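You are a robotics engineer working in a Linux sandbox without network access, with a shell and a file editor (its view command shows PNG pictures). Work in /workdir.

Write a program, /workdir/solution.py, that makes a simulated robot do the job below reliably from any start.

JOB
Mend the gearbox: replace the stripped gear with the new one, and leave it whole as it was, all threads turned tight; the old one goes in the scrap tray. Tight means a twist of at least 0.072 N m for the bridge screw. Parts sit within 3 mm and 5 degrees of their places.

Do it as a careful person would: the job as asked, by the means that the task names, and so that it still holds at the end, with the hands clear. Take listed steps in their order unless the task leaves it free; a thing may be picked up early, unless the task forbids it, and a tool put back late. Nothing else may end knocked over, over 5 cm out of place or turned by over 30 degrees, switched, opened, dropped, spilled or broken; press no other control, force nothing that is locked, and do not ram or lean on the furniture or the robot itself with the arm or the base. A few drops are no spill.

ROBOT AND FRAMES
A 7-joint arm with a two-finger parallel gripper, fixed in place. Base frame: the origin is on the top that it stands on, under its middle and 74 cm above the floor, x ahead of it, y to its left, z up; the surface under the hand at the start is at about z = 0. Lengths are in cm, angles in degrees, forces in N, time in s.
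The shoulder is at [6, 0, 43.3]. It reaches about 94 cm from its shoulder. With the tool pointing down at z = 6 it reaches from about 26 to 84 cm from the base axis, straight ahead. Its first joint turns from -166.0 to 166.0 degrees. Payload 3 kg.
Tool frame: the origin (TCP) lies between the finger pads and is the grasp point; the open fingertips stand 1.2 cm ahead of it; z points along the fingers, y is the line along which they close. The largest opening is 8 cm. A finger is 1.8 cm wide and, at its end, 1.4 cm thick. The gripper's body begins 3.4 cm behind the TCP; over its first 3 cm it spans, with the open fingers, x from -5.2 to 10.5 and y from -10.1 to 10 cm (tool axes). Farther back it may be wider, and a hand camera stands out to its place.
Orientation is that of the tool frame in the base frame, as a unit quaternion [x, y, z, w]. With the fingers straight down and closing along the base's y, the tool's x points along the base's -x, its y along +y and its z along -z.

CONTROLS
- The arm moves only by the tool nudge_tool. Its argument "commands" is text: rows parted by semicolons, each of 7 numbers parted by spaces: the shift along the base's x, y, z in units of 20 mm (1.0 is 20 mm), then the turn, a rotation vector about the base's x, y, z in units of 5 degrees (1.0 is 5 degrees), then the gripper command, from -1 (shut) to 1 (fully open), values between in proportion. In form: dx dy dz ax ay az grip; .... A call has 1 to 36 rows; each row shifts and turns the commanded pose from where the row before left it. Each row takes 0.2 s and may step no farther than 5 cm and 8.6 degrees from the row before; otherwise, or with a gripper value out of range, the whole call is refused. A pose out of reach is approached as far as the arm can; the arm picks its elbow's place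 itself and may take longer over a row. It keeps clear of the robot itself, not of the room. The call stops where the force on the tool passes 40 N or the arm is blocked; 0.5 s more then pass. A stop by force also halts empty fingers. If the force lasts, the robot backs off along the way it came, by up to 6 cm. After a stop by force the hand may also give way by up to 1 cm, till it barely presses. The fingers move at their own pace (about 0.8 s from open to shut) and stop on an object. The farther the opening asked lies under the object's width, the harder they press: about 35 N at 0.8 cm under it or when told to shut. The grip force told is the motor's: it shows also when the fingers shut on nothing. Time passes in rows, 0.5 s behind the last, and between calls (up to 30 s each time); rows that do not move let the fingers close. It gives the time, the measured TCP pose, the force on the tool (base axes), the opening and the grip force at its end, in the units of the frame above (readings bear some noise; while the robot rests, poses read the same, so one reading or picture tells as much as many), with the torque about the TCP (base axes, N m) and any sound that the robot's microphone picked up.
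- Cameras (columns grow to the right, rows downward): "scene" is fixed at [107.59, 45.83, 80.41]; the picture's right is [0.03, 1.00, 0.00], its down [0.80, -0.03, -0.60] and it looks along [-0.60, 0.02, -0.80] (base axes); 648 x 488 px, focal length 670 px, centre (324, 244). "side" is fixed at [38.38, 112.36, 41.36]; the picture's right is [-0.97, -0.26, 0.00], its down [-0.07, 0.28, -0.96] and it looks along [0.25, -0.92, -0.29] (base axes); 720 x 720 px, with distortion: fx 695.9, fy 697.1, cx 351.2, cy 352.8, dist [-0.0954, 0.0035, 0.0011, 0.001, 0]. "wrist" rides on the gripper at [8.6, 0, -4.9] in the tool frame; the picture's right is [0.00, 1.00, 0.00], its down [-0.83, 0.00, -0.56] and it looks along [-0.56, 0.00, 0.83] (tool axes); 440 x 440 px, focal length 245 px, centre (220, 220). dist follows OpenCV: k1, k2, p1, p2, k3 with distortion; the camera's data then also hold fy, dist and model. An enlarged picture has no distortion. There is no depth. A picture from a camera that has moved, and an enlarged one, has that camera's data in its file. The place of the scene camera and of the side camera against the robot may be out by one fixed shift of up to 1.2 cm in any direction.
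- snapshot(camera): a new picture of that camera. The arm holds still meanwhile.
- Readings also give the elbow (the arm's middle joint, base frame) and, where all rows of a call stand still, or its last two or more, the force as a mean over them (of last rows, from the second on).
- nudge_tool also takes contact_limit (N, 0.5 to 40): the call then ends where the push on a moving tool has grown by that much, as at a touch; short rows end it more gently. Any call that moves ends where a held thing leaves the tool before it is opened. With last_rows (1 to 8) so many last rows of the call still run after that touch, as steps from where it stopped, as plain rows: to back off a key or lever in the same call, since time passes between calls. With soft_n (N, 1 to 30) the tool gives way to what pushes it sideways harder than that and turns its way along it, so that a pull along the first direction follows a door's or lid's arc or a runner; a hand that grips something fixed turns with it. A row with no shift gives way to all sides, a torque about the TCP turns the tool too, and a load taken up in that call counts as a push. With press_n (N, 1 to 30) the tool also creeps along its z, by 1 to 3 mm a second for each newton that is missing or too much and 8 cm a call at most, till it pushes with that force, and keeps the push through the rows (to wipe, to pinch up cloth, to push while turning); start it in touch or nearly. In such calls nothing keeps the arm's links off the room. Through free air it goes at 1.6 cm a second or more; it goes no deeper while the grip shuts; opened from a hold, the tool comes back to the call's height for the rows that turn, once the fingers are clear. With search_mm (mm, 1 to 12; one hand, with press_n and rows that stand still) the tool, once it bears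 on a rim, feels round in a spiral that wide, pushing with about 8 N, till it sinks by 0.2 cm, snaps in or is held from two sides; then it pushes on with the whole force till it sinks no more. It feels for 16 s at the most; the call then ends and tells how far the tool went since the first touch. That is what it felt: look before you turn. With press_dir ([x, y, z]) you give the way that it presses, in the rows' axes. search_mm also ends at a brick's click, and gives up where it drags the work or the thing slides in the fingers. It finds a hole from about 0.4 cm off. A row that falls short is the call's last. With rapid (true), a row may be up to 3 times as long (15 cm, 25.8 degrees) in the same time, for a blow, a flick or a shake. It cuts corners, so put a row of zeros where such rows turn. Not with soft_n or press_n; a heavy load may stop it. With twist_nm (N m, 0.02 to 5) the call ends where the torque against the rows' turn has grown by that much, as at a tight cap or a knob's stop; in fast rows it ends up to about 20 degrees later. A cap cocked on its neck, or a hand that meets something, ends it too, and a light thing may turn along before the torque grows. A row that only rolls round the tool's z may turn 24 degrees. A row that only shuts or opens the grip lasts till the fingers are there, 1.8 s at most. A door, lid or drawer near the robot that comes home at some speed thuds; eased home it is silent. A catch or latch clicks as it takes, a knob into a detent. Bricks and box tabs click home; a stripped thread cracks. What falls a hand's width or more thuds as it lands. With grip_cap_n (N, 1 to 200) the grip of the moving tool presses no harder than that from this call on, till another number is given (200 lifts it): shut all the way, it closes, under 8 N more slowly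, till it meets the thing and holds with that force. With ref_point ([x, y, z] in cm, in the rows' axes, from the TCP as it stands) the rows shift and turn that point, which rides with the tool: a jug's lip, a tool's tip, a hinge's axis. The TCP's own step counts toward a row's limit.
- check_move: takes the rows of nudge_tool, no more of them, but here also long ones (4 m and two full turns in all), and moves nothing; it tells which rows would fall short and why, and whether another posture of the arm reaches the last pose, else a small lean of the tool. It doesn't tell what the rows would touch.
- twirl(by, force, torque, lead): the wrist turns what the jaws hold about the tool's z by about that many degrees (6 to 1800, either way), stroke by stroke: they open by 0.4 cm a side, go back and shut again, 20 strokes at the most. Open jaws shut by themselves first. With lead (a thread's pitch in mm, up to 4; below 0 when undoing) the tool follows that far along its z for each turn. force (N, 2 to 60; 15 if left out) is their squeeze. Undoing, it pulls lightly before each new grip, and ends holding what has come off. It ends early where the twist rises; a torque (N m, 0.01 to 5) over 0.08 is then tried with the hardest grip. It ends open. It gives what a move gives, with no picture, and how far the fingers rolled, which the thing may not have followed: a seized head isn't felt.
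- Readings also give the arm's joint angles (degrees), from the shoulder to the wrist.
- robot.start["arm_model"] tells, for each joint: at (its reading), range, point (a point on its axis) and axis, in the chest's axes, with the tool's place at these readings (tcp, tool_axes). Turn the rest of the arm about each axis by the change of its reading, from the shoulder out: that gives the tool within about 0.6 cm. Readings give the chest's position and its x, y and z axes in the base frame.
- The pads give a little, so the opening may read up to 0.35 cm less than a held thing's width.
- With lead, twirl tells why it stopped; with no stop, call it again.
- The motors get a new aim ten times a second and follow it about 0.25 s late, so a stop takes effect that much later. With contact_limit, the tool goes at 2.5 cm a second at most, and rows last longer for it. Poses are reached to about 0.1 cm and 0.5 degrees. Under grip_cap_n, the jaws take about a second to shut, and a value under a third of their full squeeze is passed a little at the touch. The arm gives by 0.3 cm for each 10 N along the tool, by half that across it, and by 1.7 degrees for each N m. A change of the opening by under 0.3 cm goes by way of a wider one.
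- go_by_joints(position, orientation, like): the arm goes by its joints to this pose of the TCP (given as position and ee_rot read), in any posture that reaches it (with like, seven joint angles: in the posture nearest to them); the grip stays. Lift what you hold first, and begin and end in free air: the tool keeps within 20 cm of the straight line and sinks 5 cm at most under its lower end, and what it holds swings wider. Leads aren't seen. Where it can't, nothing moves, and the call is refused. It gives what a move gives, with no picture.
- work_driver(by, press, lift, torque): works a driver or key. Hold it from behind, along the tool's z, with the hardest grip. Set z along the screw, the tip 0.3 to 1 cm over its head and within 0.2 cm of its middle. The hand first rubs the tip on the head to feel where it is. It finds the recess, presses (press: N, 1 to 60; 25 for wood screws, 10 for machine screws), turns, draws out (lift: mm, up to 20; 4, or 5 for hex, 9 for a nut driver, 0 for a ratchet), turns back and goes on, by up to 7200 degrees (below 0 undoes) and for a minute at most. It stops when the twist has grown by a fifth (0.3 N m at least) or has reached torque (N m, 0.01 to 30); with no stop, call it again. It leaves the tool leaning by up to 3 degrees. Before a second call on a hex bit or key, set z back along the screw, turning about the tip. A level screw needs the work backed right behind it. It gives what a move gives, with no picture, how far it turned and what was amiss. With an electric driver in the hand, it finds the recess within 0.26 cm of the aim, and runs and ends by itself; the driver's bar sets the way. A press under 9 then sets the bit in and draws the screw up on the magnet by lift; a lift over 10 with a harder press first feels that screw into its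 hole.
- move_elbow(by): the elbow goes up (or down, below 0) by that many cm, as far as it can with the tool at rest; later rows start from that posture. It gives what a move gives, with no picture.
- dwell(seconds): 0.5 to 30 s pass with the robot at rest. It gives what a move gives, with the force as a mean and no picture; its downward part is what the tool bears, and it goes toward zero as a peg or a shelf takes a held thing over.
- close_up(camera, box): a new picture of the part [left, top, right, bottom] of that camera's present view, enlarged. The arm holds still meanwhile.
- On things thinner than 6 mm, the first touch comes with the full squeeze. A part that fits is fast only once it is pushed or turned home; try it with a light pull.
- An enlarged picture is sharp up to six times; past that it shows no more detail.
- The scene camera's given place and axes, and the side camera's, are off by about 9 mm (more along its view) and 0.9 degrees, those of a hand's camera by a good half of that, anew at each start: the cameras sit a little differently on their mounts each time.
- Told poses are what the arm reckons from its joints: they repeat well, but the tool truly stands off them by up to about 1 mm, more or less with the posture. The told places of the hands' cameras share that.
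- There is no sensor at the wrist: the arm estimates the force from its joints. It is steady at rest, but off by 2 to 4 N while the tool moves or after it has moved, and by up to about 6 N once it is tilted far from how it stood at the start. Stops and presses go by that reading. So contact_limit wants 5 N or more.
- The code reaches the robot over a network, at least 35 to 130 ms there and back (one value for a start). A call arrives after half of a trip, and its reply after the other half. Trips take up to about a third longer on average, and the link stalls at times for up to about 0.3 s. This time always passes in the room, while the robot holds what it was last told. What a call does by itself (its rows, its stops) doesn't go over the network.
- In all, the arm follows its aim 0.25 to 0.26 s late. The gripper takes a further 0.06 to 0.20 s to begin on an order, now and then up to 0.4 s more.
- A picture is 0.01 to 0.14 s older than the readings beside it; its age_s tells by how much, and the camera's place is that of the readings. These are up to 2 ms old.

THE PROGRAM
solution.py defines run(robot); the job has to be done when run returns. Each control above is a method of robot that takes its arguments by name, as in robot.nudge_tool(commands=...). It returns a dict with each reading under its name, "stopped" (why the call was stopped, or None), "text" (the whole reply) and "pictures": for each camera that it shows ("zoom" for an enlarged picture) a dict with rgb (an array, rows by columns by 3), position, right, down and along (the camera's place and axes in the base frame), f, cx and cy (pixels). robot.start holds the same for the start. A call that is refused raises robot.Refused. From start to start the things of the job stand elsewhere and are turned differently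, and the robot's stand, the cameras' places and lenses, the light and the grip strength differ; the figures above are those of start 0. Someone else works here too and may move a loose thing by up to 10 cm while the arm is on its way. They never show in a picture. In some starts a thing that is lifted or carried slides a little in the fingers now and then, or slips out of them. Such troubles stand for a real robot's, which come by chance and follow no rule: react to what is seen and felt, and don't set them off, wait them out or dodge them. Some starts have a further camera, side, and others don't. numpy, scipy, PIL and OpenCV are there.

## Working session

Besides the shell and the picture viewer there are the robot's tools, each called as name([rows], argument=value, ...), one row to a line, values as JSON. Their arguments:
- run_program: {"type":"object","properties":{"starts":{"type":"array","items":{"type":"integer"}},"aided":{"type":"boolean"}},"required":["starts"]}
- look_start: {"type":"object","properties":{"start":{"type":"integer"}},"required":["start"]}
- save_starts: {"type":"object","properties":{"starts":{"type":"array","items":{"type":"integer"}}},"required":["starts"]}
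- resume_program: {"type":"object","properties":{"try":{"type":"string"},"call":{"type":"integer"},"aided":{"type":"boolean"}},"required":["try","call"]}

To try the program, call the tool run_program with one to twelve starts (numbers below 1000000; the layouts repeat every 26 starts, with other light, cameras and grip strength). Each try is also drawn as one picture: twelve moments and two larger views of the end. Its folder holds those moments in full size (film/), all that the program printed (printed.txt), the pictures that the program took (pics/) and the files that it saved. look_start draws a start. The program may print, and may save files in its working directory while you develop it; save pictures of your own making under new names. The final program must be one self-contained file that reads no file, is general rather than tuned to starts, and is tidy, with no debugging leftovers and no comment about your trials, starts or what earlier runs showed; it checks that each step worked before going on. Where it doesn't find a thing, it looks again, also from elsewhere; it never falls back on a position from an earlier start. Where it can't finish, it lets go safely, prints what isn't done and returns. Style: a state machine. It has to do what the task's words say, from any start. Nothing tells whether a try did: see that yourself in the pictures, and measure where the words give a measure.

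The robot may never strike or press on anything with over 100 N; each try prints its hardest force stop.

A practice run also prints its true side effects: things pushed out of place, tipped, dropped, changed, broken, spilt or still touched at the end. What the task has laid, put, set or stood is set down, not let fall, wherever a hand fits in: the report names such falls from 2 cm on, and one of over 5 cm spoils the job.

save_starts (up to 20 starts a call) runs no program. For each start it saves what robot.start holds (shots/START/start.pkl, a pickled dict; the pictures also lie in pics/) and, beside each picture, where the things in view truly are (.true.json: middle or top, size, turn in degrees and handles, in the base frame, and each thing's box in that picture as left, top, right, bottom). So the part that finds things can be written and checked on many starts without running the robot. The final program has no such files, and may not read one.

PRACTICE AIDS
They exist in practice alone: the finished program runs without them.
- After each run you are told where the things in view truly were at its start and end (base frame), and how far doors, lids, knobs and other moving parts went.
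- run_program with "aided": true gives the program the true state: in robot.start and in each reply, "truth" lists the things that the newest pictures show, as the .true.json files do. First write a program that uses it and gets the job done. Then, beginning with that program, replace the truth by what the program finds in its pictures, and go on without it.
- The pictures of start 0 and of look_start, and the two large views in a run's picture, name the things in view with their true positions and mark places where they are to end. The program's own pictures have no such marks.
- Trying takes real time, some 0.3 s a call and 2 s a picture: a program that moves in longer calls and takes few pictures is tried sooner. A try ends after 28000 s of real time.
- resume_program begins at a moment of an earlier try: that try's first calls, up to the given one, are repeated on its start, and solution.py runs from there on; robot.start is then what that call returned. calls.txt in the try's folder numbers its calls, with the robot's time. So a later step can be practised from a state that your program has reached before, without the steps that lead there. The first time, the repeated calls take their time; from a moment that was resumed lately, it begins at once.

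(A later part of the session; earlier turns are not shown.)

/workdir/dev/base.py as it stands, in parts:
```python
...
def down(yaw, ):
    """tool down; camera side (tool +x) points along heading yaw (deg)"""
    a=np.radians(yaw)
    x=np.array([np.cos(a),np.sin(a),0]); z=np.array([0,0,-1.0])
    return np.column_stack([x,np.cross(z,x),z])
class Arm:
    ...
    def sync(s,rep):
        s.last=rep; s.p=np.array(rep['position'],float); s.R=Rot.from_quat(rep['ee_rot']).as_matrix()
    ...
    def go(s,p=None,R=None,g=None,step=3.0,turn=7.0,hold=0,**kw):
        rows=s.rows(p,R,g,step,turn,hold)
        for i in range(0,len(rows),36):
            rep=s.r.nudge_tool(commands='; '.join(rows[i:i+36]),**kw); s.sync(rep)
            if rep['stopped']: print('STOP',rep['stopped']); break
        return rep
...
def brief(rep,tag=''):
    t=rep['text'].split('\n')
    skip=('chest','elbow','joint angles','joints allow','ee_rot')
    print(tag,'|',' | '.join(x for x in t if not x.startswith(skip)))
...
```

resume_program(try="runs/005_start0", call=30, aided=true)

```text
start 0: the program ran to its end; ended at 401 s after 39 calls; force stops 0; side effects: gd bridge is still touched; gd screw1 is still touched; picture: runs/008_start0/film.png
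truly, at the start (base frame, cm): steel pinion middle [60.0, 44.7, 5.8], turned 135.0 degrees; new gear middle [73.4, 45.5, 1.6], turned 70.0 degrees; brass gear middle [54.6, 50.1, 6.3], turned 135.0 degrees; bridge plate middle [57.3, 47.4, 7.7], turned 135.0 degrees; bridge screw middle [62.9, 41.8, 7.6], turned 135.0 degrees; bridge screw middle [51.7, 53.0, 7.6], turned 135.0 degrees; stripped gear middle [57.1, 47.2, 5.8], turned 135.0 degrees; scrap top [63.3, 29.6, 0.4], turned 76.0 degrees; leaflet middle [36.4, 15.6, 13.3], turned 150.0 degrees; scrap tray middle [63.3, 29.6, 1.4], turned 76.0 degrees; label roll middle [63.6, -14.1, 13.5], turned 135.0 degrees
truly, at the end (base frame, cm): steel pinion middle [60.0, 44.7, 5.8], turned 135.0 degrees; new gear middle [73.4, 45.5, 1.6], turned 70.0 degrees; brass gear middle [54.6, 50.1, 6.3], turned 135.0 degrees; bridge plate middle [57.3, 47.4, 7.7], turned 135.0 degrees; bridge screw middle [62.9, 41.8, 7.6], turned 132.0 degrees; bridge screw middle [51.7, 53.0, 7.6], turned 116.0 degrees; stripped gear middle [57.1, 47.2, 5.8], turned 135.0 degrees; scrap top [63.3, 29.6, 0.4], turned 76.0 degrees; cross screwdriver middle [43.1, 57.0, 1.5], turned -112.0 degrees; scrap tray middle [63.3, 29.6, 1.4], turned 76.0 degrees; leaflet middle [36.4, 15.6, 13.3], turned 150.0 degrees
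 commanded pose now lies on the row's line, as far along as the tool got
touch | time: 342.1 | position: [51.68, 52.97, 9.23] | wrist_force: [-0.1, 0.3, 0.4] | moment: [-0.08, -0.03, -0.03] | opening: 2.03 | grip_force: 0.0 | stopped in row 22: the force on the tool changed by as much as was asked; the commanded pose now lies on the row's line, as far along as the tool got
 | time: 344.0 | position: [51.71, 52.99, 9.23] | wrist_force: [0.1, -1.8, 0.4] | mean force: [-0.14, -2.3, 0.62] | moment: [-0.13, -0.07, 0.01] | opening: 0.79 | grip_force: 35.5
roll -10 {'twist_nm': 0.04} [132.0, 135.0] j7 11.5 z 9.23 op 0.79 35.1 F [0.3, -0.2, -0.3] M [-0.03, 0.02, -0.03] stopped in row 2: the torque grew by the amount asked; the c t 345.0 19
roll -10 {'twist_nm': 0.06} [132.0, 134.0] j7 11.8 z 9.25 op 0.78 35.1 F [1.0, -0.1, -0.5] M [-0.09, -0.08, 0.01] stopped in row 3: the torque grew by the amount asked; the c t 348.9 27
roll -10 {'twist_nm': 0.08} [132.0, 127.0] j7 19.5 z 9.23 op 0.78 35.0 F [3.2, 0.2, -0.4] M [-0.1, -0.12, -0.06] None t 356.1 40
roll -10 {'twist_nm': 0.1} [132.0, 120.0] j7 20.1 z 9.25 op 0.78 35.2 F [2.7, -2.8, 0.9] M [-0.06, 0.06, 0.0] None t 363.6 54
roll -10 {'twist_nm': 0.12} [132.0, 117.0] j7 19.9 z 9.26 op 0.77 35.6 F [0.5, -3.1, 0.5] M [0.04, -0.24, -0.05] None t 370.9 67
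roll -10 {'twist_nm': 0.15} [132.0, 115.0] j7 20.1 z 9.23 op 0.77 35.2 F [3.1, -0.8, 0.3] M [-0.19, -0.24, -0.06] None t 379.1 86
roll -10 {'twist_nm': 0.2} [132.0, 114.0] j7 19.7 z 9.24 op 0.78 35.1 F [2.9, -1.1, -1.1] M [-0.05, -0.18, 0.0] None t 386.6 101
roll 10 {'twist_nm': 0.04} [132.0, 114.0] j7 11.4 z 9.23 op 0.75 35.1 F [-0.7, -1.6, 0.2] M [-0.05, -0.02, -0.02] stopped in row 2: the torque grew by the amount asked; the c t 391.7 111
roll 10 {'twist_nm': 0.06} [132.0, 114.0] j7 11.2 z 9.23 op 0.75 35.5 F [-0.3, -0.5, -0.3] M [-0.01, -0.01, -0.01] stopped in row 3: the torque grew by the amount asked; the c t 392.7 113
roll 10 {'twist_nm': 0.08} [132.0, 114.0] j7 10.7 z 9.23 op 0.75 35.3 F [-0.2, -1.3, 0.1] M [0.06, 0.05, -0.04] stopped in row 4: the torque grew by the amount asked; the c t 393.9 115
roll 10 {'twist_nm': 0.1} [132.0, 115.0] j7 9.8 z 9.23 op 0.75 34.8 F [0.0, -0.9, -0.8] M [0.04, 0.03, -0.01] stopped in row 4: the torque grew by the amount asked; the c t 395.1 118
roll 10 {'twist_nm': 0.12} [132.0, 116.0] j7 4.1 z 9.23 op 0.77 34.5 F [-0.4, -0.4, 0.5] M [-0.13, -0.06, -0.02] stopped in row 15: the torque grew by the amount asked; the  t 400.5 133
```

```bash
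cd /workdir; cat runs/008_start0/printed.txt | cut -c1-250 | head -8
```

```text
STOP stopped in row 22: the force on the tool changed by as much as was asked; the commanded pose now lies on the row's line, as far along as the tool got
touch | time: 342.1 | position: [51.68, 52.97, 9.23] | wrist_force: [-0.1, 0.3, 0.4] | moment: [-0.08, -0.03, -0.03] | opening: 2.03 | grip_force: 0.0 | stopped in row 22: the force on the tool changed by as much as was asked; the commanded pose now 
 | time: 344.0 | position: [51.71, 52.99, 9.23] | wrist_force: [0.1, -1.8, 0.4] | mean force: [-0.14, -2.3, 0.62] | moment: [-0.13, -0.07, 0.01] | opening: 0.79 | grip_force: 35.5
roll -10 {'twist_nm': 0.04} [132.0, 135.0] j7 11.5 z 9.23 op 0.79 35.1 F [0.3, -0.2, -0.3] M [-0.03, 0.02, -0.03] stopped in row 2: the torque grew by the amount asked; the c t 345.0 19
roll -10 {'twist_nm': 0.06} [132.0, 134.0] j7 11.8 z 9.25 op 0.78 35.1 F [1.0, -0.1, -0.5] M [-0.09, -0.08, 0.01] stopped in row 3: the torque grew by the amount asked; the c t 348.9 27
roll -10 {'twist_nm': 0.08} [132.0, 127.0] j7 19.5 z 9.23 op 0.78 35.0 F [3.2, 0.2, -0.4] M [-0.1, -0.12, -0.06] None t 356.1 40
roll -10 {'twist_nm': 0.1} [132.0, 120.0] j7 20.1 z 9.25 op 0.78 35.2 F [2.7, -2.8, 0.9] M [-0.06, 0.06, 0.0] None t 363.6 54
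roll -10 {'twist_nm': 0.12} [132.0, 117.0] j7 19.9 z 9.26 op 0.77 35.6 F [0.5, -3.1, 0.5] M [0.04, -0.24, -0.05] None t 370.9 67
```

```bash
cd /workdir; sed -n 30,40p runs/008_start0/calls.txt; cat dev/base.py > solution.py; cat >> solution.py <<'E'
def run(robot):
    t0=time.time()
    A=Arm(robot); A.g=-0.6
    def Y(r): return [t['yaw'] for t in r['truth'] if t['name']=='bridge screw'][1]
    def roll(d,step=2.0,**kw):
        n=int(np.ceil(abs(d)/step)); j=A.last['joint angles'][6]
        r=robot.nudge_tool(commands='; '.join(['0 0 0 0 0 %.4f %.3f'%(d/n/5,A.g)]*n),**kw); A.sync(r)
        print('roll',d,step,kw,'screw',Y(r),'dj7 %.1f'%(r['joint angles'][6]-j),'z',r['position'][2],'op',r['opening'],'Mz',r['moment'][2],r['stopped'] and r['stopped'][:18],r.get('sound'))
        return r
    P=[51.66,53.02,9.22]
    A.go(np.array(P)+[0,0,0.15])
    for st in (0.5,3):
      for tq in (0.02,0.03,0.04,0.06):
        roll(-15,step=st,twist_nm=tq); A.go(R=down(225))
    def fresh():
        A.g=-0.6; robot.nudge_tool(commands='0 0 0 0 0 0 -0.6')
        r=A.go(P,down(225))
        A.g=-1; A.sync(robot.nudge_tool(commands='0 0 0 0 0 0 -1'))
    fresh(); roll(60,step=5)
    for tq in (0.03,0.04,0.05,0.06,0.07,0.08,0.09,0.1,0.11,0.12,0.14,0.16,0.2):
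        fresh(); roll(-45,step=2,twist_nm=tq)
    A.g=-0.6; robot.nudge_tool(commands='0 0 0 0 0 0 -0.6')
    for tq in (0.1,0.12,0.15):
        r=robot.twirl(by=90,force=60,lead=0.8,torque=tq); brief(r,'twirl %g'%tq); print(Y(r))
E
```

```text
30 333.7 s close_up
31 334.9 s nudge_tool
32 337.1 s nudge_tool
33 342.1 s nudge_tool
34 344.0 s nudge_tool
35 344.0 s close_up
36 345.0 s nudge_tool
37 346.1 s nudge_tool
38 346.9 s nudge_tool
39 347.8 s nudge_tool
40 348.9 s nudge_tool
```

resume_program(try="runs/008_start0", call=33, aided=true)

```text
start 0: the program ran to its end; ended at 555 s after 77 calls; force stops 0; side effects: none; picture: runs/009_start0/film.png
truly, at the start (base frame, cm): steel pinion middle [60.0, 44.7, 5.8], turned 135.0 degrees; new gear middle [73.4, 45.5, 1.6], turned 70.0 degrees; brass gear middle [54.6, 50.1, 6.3], turned 135.0 degrees; bridge plate middle [57.3, 47.4, 7.7], turned 135.0 degrees; bridge screw middle [62.9, 41.8, 7.6], turned 135.0 degrees; bridge screw middle [51.7, 53.0, 7.6], turned 135.0 degrees; stripped gear middle [57.1, 47.2, 5.8], turned 135.0 degrees; scrap top [63.3, 29.6, 0.4], turned 76.0 degrees; leaflet middle [36.4, 15.6, 13.3], turned 150.0 degrees; scrap tray middle [63.3, 29.6, 1.4], turned 76.0 degrees; label roll middle [63.6, -14.1, 13.5], turned 135.0 degrees
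truly, at the end (base frame, cm): steel pinion middle [60.0, 44.7, 5.8], turned 135.0 degrees; new gear middle [73.4, 45.5, 1.6], turned 70.0 degrees; brass gear middle [54.6, 50.1, 6.3], turned 135.0 degrees; bridge plate middle [57.3, 47.4, 7.7], turned 135.0 degrees; bridge screw middle [62.9, 41.8, 7.6], turned 132.0 degrees; bridge screw middle [51.7, 53.0, 7.6], turned 103.0 degrees; stripped gear middle [57.1, 47.2, 5.8], turned 135.0 degrees; scrap top [63.3, 29.6, 0.4], turned 76.0 degrees; cross screwdriver middle [43.1, 57.0, 1.5], turned -112.0 degrees; scrap tray middle [63.3, 29.6, 1.4], turned 76.0 degrees; leaflet middle [36.4, 15.6, 13.3], turned 150.0 degrees
0.5 {'twist_nm': 0.04} screw 135.0 dj7 13.2 z 9.29 op 1.62 Mz -0.13 None None
roll -15 0.5 {'twist_nm': 0.06} screw 135.0 dj7 12.9 z 9.3 op 1.62 Mz -0.07 None None
roll -15 3 {'twist_nm': 0.02} screw 135.0 dj7 12.8 z 9.29 op 1.62 Mz -0.1 None None
roll -15 3 {'twist_nm': 0.03} screw 135.0 dj7 12.9 z 9.28 op 1.62 Mz -0.1 None None
roll -15 3 {'twist_nm': 0.04} screw 135.0 dj7 12.8 z 9.35 op 1.62 Mz -0.03 None None
roll -15 3 {'twist_nm': 0.06} screw 135.0 dj7 13.3 z 9.3 op 1.62 Mz -0.12 None None
roll 60 5 {} screw -165.0 dj7 -52.8 z 9.34 op 0.75 Mz -0.05 None None
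roll -45 2 {'twist_nm': 0.03} screw -172.0 dj7 5.6 z 9.23 op 0.78 Mz 0.0 stopped in row 5:  None
roll -45 2 {'twist_nm': 0.04} screw 143.0 dj7 39.0 z 9.22 op 0.77 Mz -0.1 None None
roll -45 2 {'twist_nm': 0.05} screw 136.0 dj7 7.1 z 9.24 op 0.77 Mz -0.1 stopped in row 6:  None
roll -45 2 {'twist_nm': 0.06} screw 124.0 dj7 11.4 z 9.25 op 0.78 Mz -0.05 stopped in row 8:  None
roll -45 2 {'twist_nm': 0.07} screw 120.0 dj7 5.1 z 9.23 op 0.77 Mz 0.03 stopped in row 5:  None
roll -45 2 {'twist_nm': 0.08} screw 115.0 dj7 39.0 z 9.23 op 0.77 Mz 0.0 None None
roll -45 2 {'twist_nm': 0.09} screw 112.0 dj7 39.3 z 9.25 op 0.75 Mz -0.03 None None
roll -45 2 {'twist_nm': 0.1} screw 112.0 dj7 9.1 z 9.23 op 0.78 Mz -0.08 stopped in row 6:  None
roll -45 2 {'twist_nm': 0.11} screw 110.0 dj7 33.4 z 9.31 op 0.74 Mz -0.05 stopped in row 20: None
roll -45 2 {'twist_nm': 0.12} screw 108.0 dj7 39.0 z 9.23 op 0.78 Mz 0.09 None None
roll -45 2 {'twist_nm': 0.14} screw 107.0 dj7 38.8 z 9.23 op 0.78 Mz 0.01 None None
roll -45 2 {'twist_nm': 0.16} screw 106.0 dj7 39.0 z 9.25 op 0.78 Mz -0.06 None None
roll -45 2 {'twist_nm': 0.2} screw 105.0 dj7 38.9 z 9.24 op 0.78 Mz -0.08 None None
twirl 0.1 | time: 507.7 | position: [51.61, 52.99, 9.3] | wrist_force: [1.1, -1.0, 1.0] | mean force: [0.96, -0.76, 1.06] | moment: [0.16, 0.18, -0.07] | opening: 1.53 | grip_force: 0.0 | fingers rolled: 13.0 | strokes: 2 | stopped: the twist at the wrist rose to the torque asked for
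105.0
twirl 0.12 | time: 532.0 | position: [51.57, 53.03, 9.44] | wrist_force: [0.7, -0.8, -0.1] | mean force: [1.06, -0.35, -0.88] | moment: [0.06, -0.05, -0.02] | opening: 1.46 | grip_force: 0.0 | fingers rolled: 90.0 | strokes: 3
103.0
twirl 0.15 | time: 554.9 | position: [51.77, 53.02, 9.4] | wrist_force: [0.0, -0.2, 0.4] | mean force: [-0.32, -0.65, 0.66] | moment: [0.07, -0.03, 0.02] | opening: 1.46 | grip_force: 0.0 | fingers rolled: 90.0 | strokes: 2
103.0
```

```bash
cd /workdir; cat runs/009_start0/printed.txt | cut -c1-250 | head -14
```

```text
roll -15 0.5 {'twist_nm': 0.02} screw 135.0 dj7 11.7 z 9.3 op 1.62 Mz 0.0 stopped in row 29: None
roll -15 0.5 {'twist_nm': 0.03} screw 135.0 dj7 13.2 z 9.29 op 1.62 Mz -0.1 None None
roll -15 0.5 {'twist_nm': 0.04} screw 135.0 dj7 13.2 z 9.29 op 1.62 Mz -0.13 None None
roll -15 0.5 {'twist_nm': 0.06} screw 135.0 dj7 12.9 z 9.3 op 1.62 Mz -0.07 None None
roll -15 3 {'twist_nm': 0.02} screw 135.0 dj7 12.8 z 9.29 op 1.62 Mz -0.1 None None
roll -15 3 {'twist_nm': 0.03} screw 135.0 dj7 12.9 z 9.28 op 1.62 Mz -0.1 None None
roll -15 3 {'twist_nm': 0.04} screw 135.0 dj7 12.8 z 9.35 op 1.62 Mz -0.03 None None
roll -15 3 {'twist_nm': 0.06} screw 135.0 dj7 13.3 z 9.3 op 1.62 Mz -0.12 None None
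roll 60 5 {} screw -165.0 dj7 -52.8 z 9.34 op 0.75 Mz -0.05 None None
roll -45 2 {'twist_nm': 0.03} screw -172.0 dj7 5.6 z 9.23 op 0.78 Mz 0.0 stopped in row 5:  None
roll -45 2 {'twist_nm': 0.04} screw 143.0 dj7 39.0 z 9.22 op 0.77 Mz -0.1 None None
roll -45 2 {'twist_nm': 0.05} screw 136.0 dj7 7.1 z 9.24 op 0.77 Mz -0.1 stopped in row 6:  None
roll -45 2 {'twist_nm': 0.06} screw 124.0 dj7 11.4 z 9.25 op 0.78 Mz -0.05 stopped in row 8:  None
roll -45 2 {'twist_nm': 0.07} screw 120.0 dj7 5.1 z 9.23 op 0.77 Mz 0.03 stopped in row 5:  None
```

```bash
cd /workdir; cat dev/base.py > solution.py; cat >> solution.py <<'E'
def run(robot):
    r=robot.nudge_tool(commands='0 0 0 0 0 0 -1')
    r=robot.dwell(seconds=0.5)
    print('GRIP',r['grip_force'],r['opening'],list(robot.start['pictures']))
E
```

```text
(no output)
```

run_program(starts=[1,2,3,4,5,6], aided=true)

```text
start 1: the program ran to its end; ended at 3 s after 2 calls; force stops 0; side effects: none; picture: runs/010_start1/film.png
truly, at the start (base frame, cm): steel pinion middle [63.5, 34.1, 5.8], turned 135.0 degrees; new gear middle [82.6, 23.7, 1.6], turned 38.0 degrees; brass gear middle [58.1, 39.5, 6.3], turned 135.0 degrees; bridge plate middle [60.8, 36.8, 7.7], turned 135.0 degrees; bridge screw middle [66.4, 31.2, 7.6], turned 135.0 degrees; bridge screw middle [55.2, 42.4, 7.6], turned 135.0 degrees; stripped gear middle [60.7, 36.6, 5.8], turned 135.0 degrees; scrap top [62.1, 18.2, 0.4], turned -170.0 degrees; label roll middle [67.2, -24.7, 13.5], turned 135.0 degrees; label printer power switch middle [49.4, -36.4, 16.9], turned to 0.0 degrees (shut 0.0, open 90.0); leaflet middle [39.8, 11.5, 13.3], turned 133.0 degrees; label printer print key middle [51.8, -40.0, 16.7],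 slid to -0.0 (shut 0.0, open 0.2)
truly, at the end (base frame, cm): steel pinion middle [63.5, 34.1, 5.8], turned 135.0 degrees; new gear middle [82.6, 23.7, 1.6], turned 38.0 degrees; brass gear middle [58.1, 39.5, 6.3], turned 135.0 degrees; bridge plate middle [60.8, 36.8, 7.7], turned 135.0 degrees; bridge screw middle [66.4, 31.2, 7.6], turned 135.0 degrees; bridge screw middle [55.2, 42.4, 7.6], turned 135.0 degrees; stripped gear middle [60.7, 36.6, 5.8], turned 135.0 degrees; scrap top [62.1, 18.2, 0.4], turned -170.0 degrees; label roll middle [67.2, -24.7, 13.5], turned 135.0 degrees; label printer power switch middle [49.4, -36.4, 16.9], turned to 0.0 degrees (shut 0.0, open 90.0); leaflet middle [39.8, 11.5, 13.3], turned 133.0 degrees; label printer print key middle [51.8, -40.0, 16.7], slid to -0.0 (shut 0.0, open 0.2)
truly, parts that move: label printer power switch turns from 0 (shut) to 90 (open) degrees: 0 at the start, 0 to 0 on the way, 0 at the end; label printer print key slides from 0 (shut) to 2 (open) mm: -0 at the start, -0 to -0 on the way, -0 at the end
GRIP 16.9 0.0 ['scene', 'wrist', 'side']

start 2: the program ran to its end; ended at 3 s after 2 calls; force stops 0; side effects: none; picture: runs/010_start2/film.png
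truly, at the start (base frame, cm): steel pinion middle [52.9, 37.6, 5.8], turned 135.0 degrees; new gear middle [74.2, 32.3, 1.6], turned -7.0 degrees; brass gear middle [47.5, 43.0, 6.3], turned 135.0 degrees; bridge plate middle [50.2, 40.3, 7.7], turned 135.0 degrees; bridge screw middle [55.8, 34.7, 7.6], turned 135.0 degrees; bridge screw middle [44.6, 45.9, 7.6], turned 135.0 degrees; stripped gear middle [50.0, 40.1, 5.8], turned 135.0 degrees; scrap top [64.4, 18.3, 0.4], turned 135.0 degrees; leaflet middle [33.5, 14.6, 13.3], turned 124.0 degrees; label roll middle [56.6, -21.2, 13.5], turned 135.0 degrees; scrap tray middle [64.4, 18.3, 1.4], turned 135.0 degrees
truly, at the end (base frame, cm): steel pinion middle [52.9, 37.6, 5.8], turned 135.0 degrees; new gear middle [74.2, 32.3, 1.6], turned -7.0 degrees; brass gear middle [47.5, 43.0, 6.3], turned 135.0 degrees; bridge plate middle [50.2, 40.3, 7.7], turned 135.0 degrees; bridge screw middle [55.8, 34.7, 7.6], turned 135.0 degrees; bridge screw middle [44.6, 45.9, 7.6], turned 135.0 degrees; stripped gear middle [50.0, 40.1, 5.8], turned 135.0 degrees; scrap top [64.4, 18.3, 0.4], turned 135.0 degrees; leaflet middle [33.5, 14.6, 13.3], turned 124.0 degrees; label roll middle [56.6, -21.2, 13.5], turned 135.0 degrees; scrap tray middle [64.4, 18.3, 1.4], turned 135.0 degrees
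GRIP 29.7 0.0 ['scene', 'wrist', 'side']

start 3: the program ran to its end; ended at 3 s after 2 calls; force stops 0; side effects: none; picture: runs/010_start3/film.png
truly, at the start (base frame, cm): steel pinion middle [45.8, 37.6, 5.8], turned 135.0 degrees; new gear middle [66.1, 35.8, 1.6], turned -7.0 degrees; brass gear middle [40.4, 43.0, 6.3], turned 135.0 degrees; bridge plate middle [43.1, 40.3, 7.7], turned 135.0 degrees; bridge screw middle [48.7, 34.7, 7.6], turned 135.0 degrees; bridge screw middle [37.5, 45.9, 7.6], turned 135.0 degrees; stripped gear middle [43.0, 40.1, 5.8], turned 135.0 degrees; scrap top [56.1, 20.4, 0.4], turned -3.0 degrees; leaflet middle [24.6, 20.1, 13.3], turned 134.0 degrees; scrap tray middle [56.1, 20.4, 1.4], turned -3.0 degrees; cross screwdriver middle [31.3, 51.3, 1.5], turned -135.0 degrees
truly, at the end (base frame, cm): steel pinion middle [45.8, 37.6, 5.8], turned 135.0 degrees; new gear middle [66.1, 35.8, 1.6], turned -7.0 degrees; brass gear middle [40.4, 43.0, 6.3], turned 135.0 degrees; bridge plate middle [43.1, 40.3, 7.7], turned 135.0 degrees; bridge screw middle [48.7, 34.7, 7.6], turned 135.0 degrees; bridge screw middle [37.5, 45.9, 7.6], turned 135.0 degrees; stripped gear middle [43.0, 40.1, 5.8], turned 135.0 degrees; scrap top [56.1, 20.4, 0.4], turned -3.0 degrees; leaflet middle [24.6, 20.1, 13.3], turned 134.0 degrees; scrap tray middle [56.1, 20.4, 1.4], turned -3.0 degrees; cross screwdriver middle [31.3, 51.3, 1.5], turned -135.0 degrees
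GRIP 15.9 0.0 ['scene', 'wrist', 'side']

start 4: the program ran to its end; ended at 2 s after 2 calls; force stops 0; side effects: none; picture: runs/010_start4/film.png
truly, at the start (base frame, cm): steel pinion middle [52.9, 37.6, 5.8], turned 135.0 degrees; new gear middle [79.3, 38.5, 1.6], turned 25.0 degrees; brass gear middle [47.5, 43.0, 6.3], turned 135.0 degrees; bridge plate middle [50.2, 40.3, 7.7], turned 135.0 degrees; bridge screw middle [55.8, 34.7, 7.6], turned 135.0 degrees; bridge screw middle [44.6, 45.9, 7.6], turned 135.0 degrees; stripped gear middle [50.0, 40.1, 5.8], turned 135.0 degrees; scrap top [72.5, 26.2, 0.4], turned -50.0 degrees; leaflet middle [27.7, 24.2, 13.3], turned 139.0 degrees; scrap tray middle [72.5, 26.2, 1.4], turned -50.0 degrees
truly, at the end (base frame, cm): steel pinion middle [52.9, 37.6, 5.8], turned 135.0 degrees; new gear middle [79.3, 38.5, 1.6], turned 25.0 degrees; brass gear middle [47.5, 43.0, 6.3], turned 135.0 degrees; bridge plate middle [50.2, 40.3, 7.7], turned 135.0 degrees; bridge screw middle [55.8, 34.7, 7.6], turned 135.0 degrees; bridge screw middle [44.6, 45.9, 7.6], turned 135.0 degrees; stripped gear middle [50.0, 40.1, 5.8], turned 135.0 degrees; scrap top [72.5, 26.2, 0.4], turned -50.0 degrees; leaflet middle [27.7, 24.2, 13.3], turned 139.0 degrees; scrap tray middle [72.5, 26.2, 1.4], turned -50.0 degrees
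GRIP 26.7 0.0 ['scene', 'wrist', 'side']

start 5: the program ran to its end; ended at 2 s after 2 calls; force stops 0; side effects: none; picture: runs/010_start5/film.png
truly, at the start (base frame, cm): steel pinion middle [45.8, 51.8, 5.8], turned 135.0 degrees; new gear middle [43.8, 65.3, 1.6], turned 6.0 degrees; brass gear middle [40.4, 57.1, 6.3], turned 135.0 degrees; bridge plate middle [43.1, 54.4, 7.7], turned 135.0 degrees; bridge screw middle [48.7, 48.9, 7.6], turned 135.0 degrees; bridge screw middle [37.5, 60.0, 7.6], turned 135.0 degrees; stripped gear middle [43.0, 54.3, 5.8], turned 135.0 degrees; scrap top [71.1, 46.8, 0.4], turned 23.0 degrees; label roll middle [49.5, -7.1, 13.5], turned 135.0 degrees; leaflet middle [18.0, 31.9, 13.3], turned 123.0 degrees; label printer power switch middle [31.8, -18.7, 16.9], turned to 0.0 degrees (shut 0.0, open 90.0)
truly, at the end (base frame, cm): steel pinion middle [45.8, 51.8, 5.8], turned 135.0 degrees; new gear middle [43.8, 65.3, 1.6], turned 6.0 degrees; brass gear middle [40.4, 57.1, 6.3], turned 135.0 degrees; bridge plate middle [43.1, 54.4, 7.7], turned 135.0 degrees; bridge screw middle [48.7, 48.9, 7.6], turned 135.0 degrees; bridge screw middle [37.5, 60.0, 7.6], turned 135.0 degrees; stripped gear middle [43.0, 54.3, 5.8], turned 135.0 degrees; scrap top [71.1, 46.8, 0.4], turned 23.0 degrees; label roll middle [49.5, -7.1, 13.5], turned 135.0 degrees; leaflet middle [18.0, 31.9, 13.3], turned 123.0 degrees; label printer power switch middle [31.8, -18.7, 16.9], turned to 0.0 degrees (shut 0.0, open 90.0)
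truly, parts that move: label printer power switch turns from 0 (shut) to 90 (open) degrees: 0 at the start, 0 to 0 on the way, 0 at the end
GRIP 33.6 0.0 ['scene', 'wrist', 'side']

start 6: the program ran to its end; ended at 2 s after 2 calls; force stops 0; side effects: none; picture: runs/010_start6/film.png
truly, at the start (base frame, cm): steel pinion middle [52.9, 37.6, 5.8], turned 135.0 degrees; new gear middle [70.8, 39.0, 1.6], turned 15.0 degrees; brass gear middle [47.5, 43.0, 6.3], turned 135.0 degrees; bridge plate middle [50.2, 40.3, 7.7], turned 135.0 degrees; bridge screw middle [55.8, 34.7, 7.6], turned 135.0 degrees; bridge screw middle [44.6, 45.9, 7.6], turned 135.0 degrees; stripped gear middle [50.0, 40.1, 5.8], turned 135.0 degrees; scrap top [65.1, 25.2, 0.4], turned 130.0 degrees; leaflet middle [24.9, 23.2, 13.3], turned 124.0 degrees; scrap tray middle [65.1, 25.2, 1.4], turned 130.0 degrees; cross screwdriver middle [36.6, 52.7, 1.5], turned -125.0 degrees
truly, at the end (base frame, cm): steel pinion middle [52.9, 37.6, 5.8], turned 135.0 degrees; new gear middle [70.8, 39.0, 1.6], turned 15.0 degrees; brass gear middle [47.5, 43.0, 6.3], turned 135.0 degrees; bridge plate middle [50.2, 40.3, 7.7], turned 135.0 degrees; bridge screw middle [55.8, 34.7, 7.6], turned 135.0 degrees; bridge screw middle [44.6, 45.9, 7.6], turned 135.0 degrees; stripped gear middle [50.0, 40.1, 5.8], turned 135.0 degrees; scrap top [65.1, 25.2, 0.4], turned 130.0 degrees; leaflet middle [24.9, 23.2, 13.3], turned 124.0 degrees; scrap tray middle [65.1, 25.2, 1.4], turned 130.0 degrees; cross screwdriver middle [36.6, 52.7, 1.5], turned -125.0 degrees
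GRIP 32.0 0.0 ['scene', 'wrist', 'side']
```

```bash
cd /workdir; cat dev/base.py > solution.py; cat >> solution.py <<'E'
def run(robot):
    t0=time.time()
    A=Arm(robot); A.g=-0.6
    def Y(r): return [t['yaw'] for t in r['truth'] if t['name']=='bridge screw']
    def roll(d,step=2.0,**kw):
        n=int(np.ceil(abs(d)/step)); j=A.last['joint angles'][6]
        r=robot.nudge_tool(commands='; '.join(['0 0 0 0 0 %.4f %.3f'%(d/n/5,A.g)]*n),**kw); A.sync(r)
        print('roll',d,step,kw,'screw',Y(r),'dj7 %.1f'%(r['joint angles'][6]-j),'p',r['position'],'op',r['opening'],r['grip_force'],'F',r['wrist_force'],'Mz',r['moment'][2],r['stopped'] and r['stopped'][:40],r.get('sound'))
        return r
    A.go(A.p+[0,0,6])
    P=np.array([37.52,45.95,9.23])
    A.go([P[0],P[1],33],down(225))
    A.go([P[0],P[1],11],down(225),hold=2)
    robot.snapshot(camera='wrist')
    r=A.go([P[0],P[1],8.5],step=0.1,contact_limit=6); brief(r,'touch'); P[2]=A.p[2]
    robot.close_up(camera='wrist',box=[165,270,275,380])
    def fresh():
        A.g=-0.6; robot.nudge_tool(commands='0 0 0 0 0 0 -0.6')
        r=A.go(P,down(225))
        A.g=-1; A.sync(robot.nudge_tool(commands='0 0 0 0 0 0 -1'))
    for tq in (0.05,0.06,0.07,0.08,0.09,0.1):
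        fresh(); roll(-45,step=3,twist_nm=tq)
    A.g=-0.6; robot.nudge_tool(commands='0 0 0 0 0 0 -0.6')
    A.go(P+[0,0,1.5])
    Q=P+[11.17,-11.17,0]
    A.go(Q+[0,0,1.5],down(225),g=-1,hold=3)
    r=A.go([Q[0],Q[1],8.5],step=0.1,contact_limit=6); brief(r,'touch top'); Q[2]=A.p[2]
    for tq in (0.05,0.06,0.08,0.1,0.12,0.15):
        r=A.go(Q+[0,0,0.3]); r=A.go(Q+[0,0,0.3],down(225)); r=A.go(Q)
        r=robot.nudge_tool(commands='; '.join(['0 0 0 0 0 0 -1']*8),press_n=30); A.sync(r); print(r['position'],r['wrist_force'])
        roll(-45,step=3,twist_nm=tq,press_n=30)
    robot.close_up(camera='wrist',box=[165,270,275,380])
    r=A.go(Q+[0,0,2])
E
```

```text
(no output)
```

run_program(starts=[3], aided=true)

```text
start 3: the program ran to its end; ended at 103 s after 66 calls; force stops 0; side effects: none; picture: runs/011_start3/film.png
truly, at the start (base frame, cm): steel pinion middle [45.8, 37.6, 5.8], turned 135.0 degrees; new gear middle [66.1, 35.8, 1.6], turned -7.0 degrees; brass gear middle [40.4, 43.0, 6.3], turned 135.0 degrees; bridge plate middle [43.1, 40.3, 7.7], turned 135.0 degrees; bridge screw middle [48.7, 34.7, 7.6], turned 135.0 degrees; bridge screw middle [37.5, 45.9, 7.6], turned 135.0 degrees; stripped gear middle [43.0, 40.1, 5.8], turned 135.0 degrees; scrap top [56.1, 20.4, 0.4], turned -3.0 degrees; leaflet middle [24.6, 20.1, 13.3], turned 134.0 degrees; scrap tray middle [56.1, 20.4, 1.4], turned -3.0 degrees; cross screwdriver middle [31.3, 51.3, 1.5], turned -135.0 degrees
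truly, at the end (base frame, cm): steel pinion middle [45.8, 37.6, 5.8], turned 135.0 degrees; new gear middle [66.1, 35.8, 1.6], turned -7.0 degrees; brass gear middle [40.4, 43.0, 6.3], turned 135.0 degrees; bridge plate middle [43.1, 40.3, 7.7], turned 135.0 degrees; bridge screw middle [48.7, 34.7, 7.6], turned 120.0 degrees; bridge screw middle [37.5, 45.9, 7.6], turned 129.0 degrees; stripped gear middle [43.0, 40.1, 5.8], turned 135.0 degrees; scrap top [56.1, 20.4, 0.4], turned -3.0 degrees; scrap tray middle [56.1, 20.4, 1.4], turned -3.0 degrees; cross screwdriver middle [31.3, 51.3, 1.5], turned -135.0 degrees; leaflet middle [24.6, 20.1, 13.3], turned 134.0 degrees
 None
roll -45 3 {'twist_nm': 0.06} screw [135.0, 136.0] dj7 0.4 p [37.57, 45.96, 9.23] op 0.79 19.9 F [-0.2, -0.8, -0.4] Mz 0.11 stopped in row 2: the torque grew by the None
roll -45 3 {'twist_nm': 0.07} screw [135.0, 133.0] dj7 16.1 p [37.55, 45.94, 9.23] op 0.79 19.4 F [-0.4, 1.4, -2.1] Mz 0.08 stopped in row 9: the torque grew by the None
roll -45 3 {'twist_nm': 0.08} screw [135.0, 130.0] dj7 35.1 p [37.53, 45.93, 9.23] op 0.79 20.1 F [-3.1, -1.8, 5.1] Mz 0.0 None None
roll -45 3 {'twist_nm': 0.09} screw [135.0, 130.0] dj7 5.9 p [37.53, 45.93, 9.24] op 0.79 20.3 F [-1.1, 0.7, -1.0] Mz 0.07 stopped in row 4: the torque grew by the None
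roll -45 3 {'twist_nm': 0.1} screw [135.0, 129.0] dj7 6.8 p [37.53, 45.92, 9.24] op 0.79 20.1 F [-1.0, -1.5, 0.3] Mz 0.39 stopped in row 4: the torque grew by the None
STOP stopped in row 14: the force on the tool changed by as much as was asked; the commanded pose now lies on the row's line, as far along as the tool got
touch top | time: 52.2 | position: [48.66, 34.71, 9.63] | wrist_force: [0.4, 0.1, 1.0] | moment: [-0.12, -0.09, 0.02] | opening: 0.0 | grip_force: 15.4 | stopped in row 14: the force on the tool changed by as much as was asked; the commanded pose now lies on the row's line, as far along as the tool got
[48.77, 34.82, 9.6] [-7.9, -7.3, 30.7]
roll -45 3 {'twist_nm': 0.05, 'press_n': 30} screw [132.0, 129.0] dj7 0.9 p [48.79, 34.82, 9.62] op 0.0 15.2 F [0.9, 0.1, 0.2] Mz 0.21 stopped in row 2: the torque grew by the None
[48.65, 34.82, 9.62] [-9.6, -6.3, 29.2]
roll -45 3 {'twist_nm': 0.06, 'press_n': 30} screw [121.0, 129.0] dj7 34.4 p [48.9, 34.9, 9.62] op 0.0 15.1 F [-6.7, -4.6, 31.0] Mz 0.19 None None
[48.69, 34.88, 9.62] [0.9, 2.7, 28.6]
roll -45 3 {'twist_nm': 0.08, 'press_n': 30} screw [120.0, 129.0] dj7 34.4 p [48.76, 34.86, 9.6] op 0.0 14.9 F [0.0, 0.1, 31.2] Mz 0.19 None None
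[48.65, 34.7, 9.61] [-3.5, -1.5, 30.6]
roll -45 3 {'twist_nm': 0.1, 'press_n': 30} screw [150.0, 129.0] dj7 8.0 p [48.62, 34.72, 9.62] op 0.0 15.2 F [-2.3, -2.0, 5.4] Mz 0.24 stopped in row 4: the torque grew by the None
[48.72, 34.82, 9.62] [-11.6, -6.2, 30.0]
roll -45 3 {'twist_nm': 0.12, 'press_n': 30} screw [125.0, 129.0] dj7 18.6 p [48.8, 34.82, 9.63] op 0.0 15.3 F [0.7, -2.0, 3.3] Mz 0.07 stopped in row 10: the torque grew by th None
[48.81, 34.84, 9.63] [-8.1, -5.5, 30.5]
roll -45 3 {'twist_nm': 0.15, 'press_n': 30} screw [120.0, 129.0] dj7 34.6 p [49.04, 34.78, 9.63] op 0.0 15.6 F [-4.7, -11.0, 30.4] Mz 0.03 None None
```

```bash
cd /workdir; cat runs/011_start3/printed.txt | cut -c1-250 | head -12
```

```text
STOP stopped in row 22: the force on the tool changed by as much as was asked; the commanded pose now lies on the row's line, as far along as the tool got
touch | time: 11.0 | position: [37.47, 45.86, 9.24] | wrist_force: [0.9, -0.5, -2.1] | moment: [0.06, 0.05, 0.18] | opening: 1.58 | grip_force: 0.0 | stopped in row 22: the force on the tool changed by as much as was asked; the commanded pose now lie
roll -45 3 {'twist_nm': 0.05} screw [135.0, 135.0] dj7 4.9 p [37.57, 45.96, 9.24] op 0.79 20.4 F [1.3, -0.5, -1.0] Mz 0.2 stopped in row 4: the torque grew by the None
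roll -45 3 {'twist_nm': 0.06} screw [135.0, 136.0] dj7 0.4 p [37.57, 45.96, 9.23] op 0.79 19.9 F [-0.2, -0.8, -0.4] Mz 0.11 stopped in row 2: the torque grew by the None
roll -45 3 {'twist_nm': 0.07} screw [135.0, 133.0] dj7 16.1 p [37.55, 45.94, 9.23] op 0.79 19.4 F [-0.4, 1.4, -2.1] Mz 0.08 stopped in row 9: the torque grew by the None
roll -45 3 {'twist_nm': 0.08} screw [135.0, 130.0] dj7 35.1 p [37.53, 45.93, 9.23] op 0.79 20.1 F [-3.1, -1.8, 5.1] Mz 0.0 None None
roll -45 3 {'twist_nm': 0.09} screw [135.0, 130.0] dj7 5.9 p [37.53, 45.93, 9.24] op 0.79 20.3 F [-1.1, 0.7, -1.0] Mz 0.07 stopped in row 4: the torque grew by the None
roll -45 3 {'twist_nm': 0.1} screw [135.0, 129.0] dj7 6.8 p [37.53, 45.92, 9.24] op 0.79 20.1 F [-1.0, -1.5, 0.3] Mz 0.39 stopped in row 4: the torque grew by the None
STOP stopped in row 14: the force on the tool changed by as much as was asked; the commanded pose now lies on the row's line, as far along as the tool got
touch top | time: 52.2 | position: [48.66, 34.71, 9.63] | wrist_force: [0.4, 0.1, 1.0] | moment: [-0.12, -0.09, 0.02] | opening: 0.0 | grip_force: 15.4 | stopped in row 14: the force on the tool changed by as much as was asked; the commanded pose now
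[48.77, 34.82, 9.6] [-7.9, -7.3, 30.7]
roll -45 3 {'twist_nm': 0.05, 'press_n': 30} screw [132.0, 129.0] dj7 0.9 p [48.79, 34.82, 9.62] op 0.0 15.2 F [0.9, 0.1, 0.2] Mz 0.21 stopped in row 2: the torque grew by the None
```

```bash
cd /workdir; head -8 runs/011_start3/calls.txt; cat dev/base.py > solution.py; cat >> solution.py <<'E'
def run(robot):
    A=Arm(robot); A.g=-0.6
    P=np.array([37.52,45.95,9.23])
    def fresh():
        A.g=-0.6; robot.nudge_tool(commands='0 0 0 0 0 0 -0.6')
        r=A.go(P,down(225)); r=A.go(P,down(225))
        A.g=-1; A.sync(robot.nudge_tool(commands='0 0 0 0 0 0 -1'))
    def st(r,tag): print(tag,r['position'],'op',r['opening'],r['grip_force'],'F',r['wrist_force'],r.get('mean force'),r['stopped'] and r['stopped'][:50])
    for f in (8,11,14,17,20,24,30):
        fresh()
        r=robot.nudge_tool(commands='; '.join(['0 0 0.06 0 0 0 -1']*12),contact_limit=f); A.sync(r); st(r,'pull %g'%f)
    A.g=-0.6; robot.nudge_tool(commands='0 0 0 0 0 0 -0.6')
    A.go(P+[0,0,1.5])
    # drag the shut fingertips along the bridge between screw and shaft while pressing
    Q=P+[1.2,-1.2,0]
    A.go(Q+[0,0,1.5],g=-1,hold=3)
    Q=P+np.array([11.17,-11.17,0.4])
    A.go(Q+[0,0,1.0]); A.go(Q)
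    r=robot.nudge_tool(commands='; '.join(['0 0 0 0 0 0 -1']*8),press_n=20); A.sync(r); st(r,'press')
    for i in range(6):
        r=robot.nudge_tool(commands='; '.join(['0.02 0.02 0 0 0 0 -1']*2),press_n=20); A.sync(r); st(r,'drag')
    r=A.go(Q+[0,0,2])
E
```

```text
1 1.0 s nudge_tool
2 3.1 s nudge_tool
3 5.7 s nudge_tool
4 5.9 s snapshot
5 11.0 s nudge_tool
6 11.1 s close_up
7 12.0 s nudge_tool
8 12.8 s nudge_tool
```

resume_program(try="runs/011_start3", call=5, aided=true)

```text
start 3: the program ran to its end; ended at 69 s after 48 calls; force stops 1, the hardest at 40 N; side effects: none; picture: runs/012_start3/film.png
truly, at the start (base frame, cm): steel pinion middle [45.8, 37.6, 5.8], turned 135.0 degrees; new gear middle [66.1, 35.8, 1.6], turned -7.0 degrees; brass gear middle [40.4, 43.0, 6.3], turned 135.0 degrees; bridge plate middle [43.1, 40.3, 7.7], turned 135.0 degrees; bridge screw middle [48.7, 34.7, 7.6], turned 135.0 degrees; bridge screw middle [37.5, 45.9, 7.6], turned 135.0 degrees; stripped gear middle [43.0, 40.1, 5.8], turned 135.0 degrees; scrap top [56.1, 20.4, 0.4], turned -3.0 degrees; leaflet middle [24.6, 20.1, 13.3], turned 134.0 degrees; scrap tray middle [56.1, 20.4, 1.4], turned -3.0 degrees; cross screwdriver middle [31.3, 51.3, 1.5], turned -135.0 degrees
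truly, at the end (base frame, cm): steel pinion middle [45.8, 37.6, 5.8], turned 135.0 degrees; new gear middle [66.1, 35.8, 1.6], turned -7.0 degrees; brass gear middle [40.4, 43.0, 6.3], turned 135.0 degrees; bridge plate middle [43.1, 40.3, 7.7], turned 135.0 degrees; bridge screw middle [48.7, 34.7, 7.6], turned 135.0 degrees; bridge screw middle [37.5, 45.9, 7.6], turned 135.0 degrees; stripped gear middle [43.0, 40.1, 5.8], turned 135.0 degrees; scrap top [56.1, 20.4, 0.4], turned -3.0 degrees; scrap tray middle [56.1, 20.4, 1.4], turned -3.0 degrees; cross screwdriver middle [31.3, 51.3, 1.5], turned -135.0 degrees; leaflet middle [24.6, 20.1, 13.3], turned 134.0 degrees
pull 8 [37.5, 45.89, 9.25] op 0.79 19.8 F [0.2, -0.1, -1.2] None stopped in row 4: the force on the tool changed by
pull 11 [37.59, 46.0, 9.26] op 0.79 19.4 F [-0.7, 0.1, -2.2] None stopped in row 5: the force on the tool changed by
pull 14 [37.54, 46.02, 10.17] op 0.0 15.6 F [-0.4, 0.3, -2.6] None stopped in row 9: the held thing left the tool; th
pull 17 [37.54, 46.06, 10.18] op 0.0 15.8 F [-0.6, 0.7, -0.4] None stopped in row 9: the held thing left the tool; th
pull 20 [37.51, 46.07, 10.15] op 0.0 15.3 F [1.1, -0.7, -0.9] None stopped in row 9: the held thing left the tool; th
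pull 24 [37.56, 46.03, 10.11] op 0.0 15.8 F [-0.5, 0.1, 0.5] None stopped in row 9: the held thing left the tool; th
pull 30 [37.47, 46.04, 10.15] op 0.0 15.5 F [1.5, 0.3, 1.0] None stopped in row 8: the held thing left the tool; th
press [48.74, 34.82, 9.63] op 0.0 15.2 F [-6.0, -5.5, 19.7] [-6.23, -5.45, 18.61] None
drag [48.77, 34.83, 9.61] op 0.0 15.6 F [-7.2, -5.8, 20.5] None None
drag [48.8, 34.85, 9.61] op 0.0 15.9 F [-9.1, -8.7, 21.4] None None
drag [48.87, 34.92, 9.62] op 0.0 15.5 F [-9.7, -10.4, 22.7] None None
drag [48.92, 34.95, 9.62] op 0.0 15.0 F [-9.1, -9.7, 19.5] None None
drag [48.99, 35.02, 9.55] op 0.83 16.7 F [-0.8, -2.1, 0.7] None stopped in row 2: the force on the tool passed its
drag [49.05, 35.08, 9.3] op 0.79 16.3 F [-6.0, -6.1, 18.0] None None
```

```bash
cd /workdir; cat runs/012_start3/printed.txt | cut -c1-200 | head -4
```

```text
pull 8 [37.5, 45.89, 9.25] op 0.79 19.8 F [0.2, -0.1, -1.2] None stopped in row 4: the force on the tool changed by
pull 11 [37.59, 46.0, 9.26] op 0.79 19.4 F [-0.7, 0.1, -2.2] None stopped in row 5: the force on the tool changed by
pull 14 [37.54, 46.02, 10.17] op 0.0 15.6 F [-0.4, 0.3, -2.6] None stopped in row 9: the held thing left the tool; th
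pull 17 [37.54, 46.06, 10.18] op 0.0 15.8 F [-0.6, 0.7, -0.4] None stopped in row 9: the held thing left the tool; th
```

```bash
cd /workdir; cat dev/base.py > solution.py; cat >> solution.py <<'E'
def run(robot):
    A=Arm(robot); A.g=-1
    def Y(r): return [t['yaw'] for t in r['truth'] if t['name']=='bridge screw']
    def rows(rs,**kw):
        r=robot.nudge_tool(commands='; '.join(' '.join('%.4f'%v for v in [*(np.array(x[:3])/2),0,0,x[3]/5,A.g]) for x in rs),**kw); A.sync(r); return r
    def st(r,tag): print(tag,Y(r),r['position'],'op',r['opening'],'F',r['wrist_force'],r.get('mean force'),'Mz',r['moment'][2],r['stopped'] and r['stopped'][:50],r.get('sound'))
    P=np.array([37.52,45.95,9.23])
    r=rows([(0,0,0,0)]); r=rows([(0,0,0,6)]*5); st(r,'back')
    A.g=-0.6; rows([(0,0,0,0)]); A.go(P+[0,0,1.5],down(225)); A.g=-1; rows([(0,0,0,0)])
    Q=P+[0,0,0.4]
    for N in (12,16,20,20,25,25,30,30,35,35,35,35):
        A.go(Q+[0,0,0.3],down(255)); A.go(Q+[0,0,0.3],down(255)); dz=A.p[2]-Q[2]
        d=dz+0.03*N
        r=rows([(0,0,-d/4,0)]*4+[(0,0,0,0)]*3); st(r,'press %g'%N)
        r=rows([(0,0,0,-6)]*10); st(r,'   roll')
        r=rows([(0,0,d/2,0)]*2)
    robot.close_up(camera='wrist',box=[165,270,275,380])
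    r=A.go(Q+[0,0,2])
E
```

```text
(no output)
```

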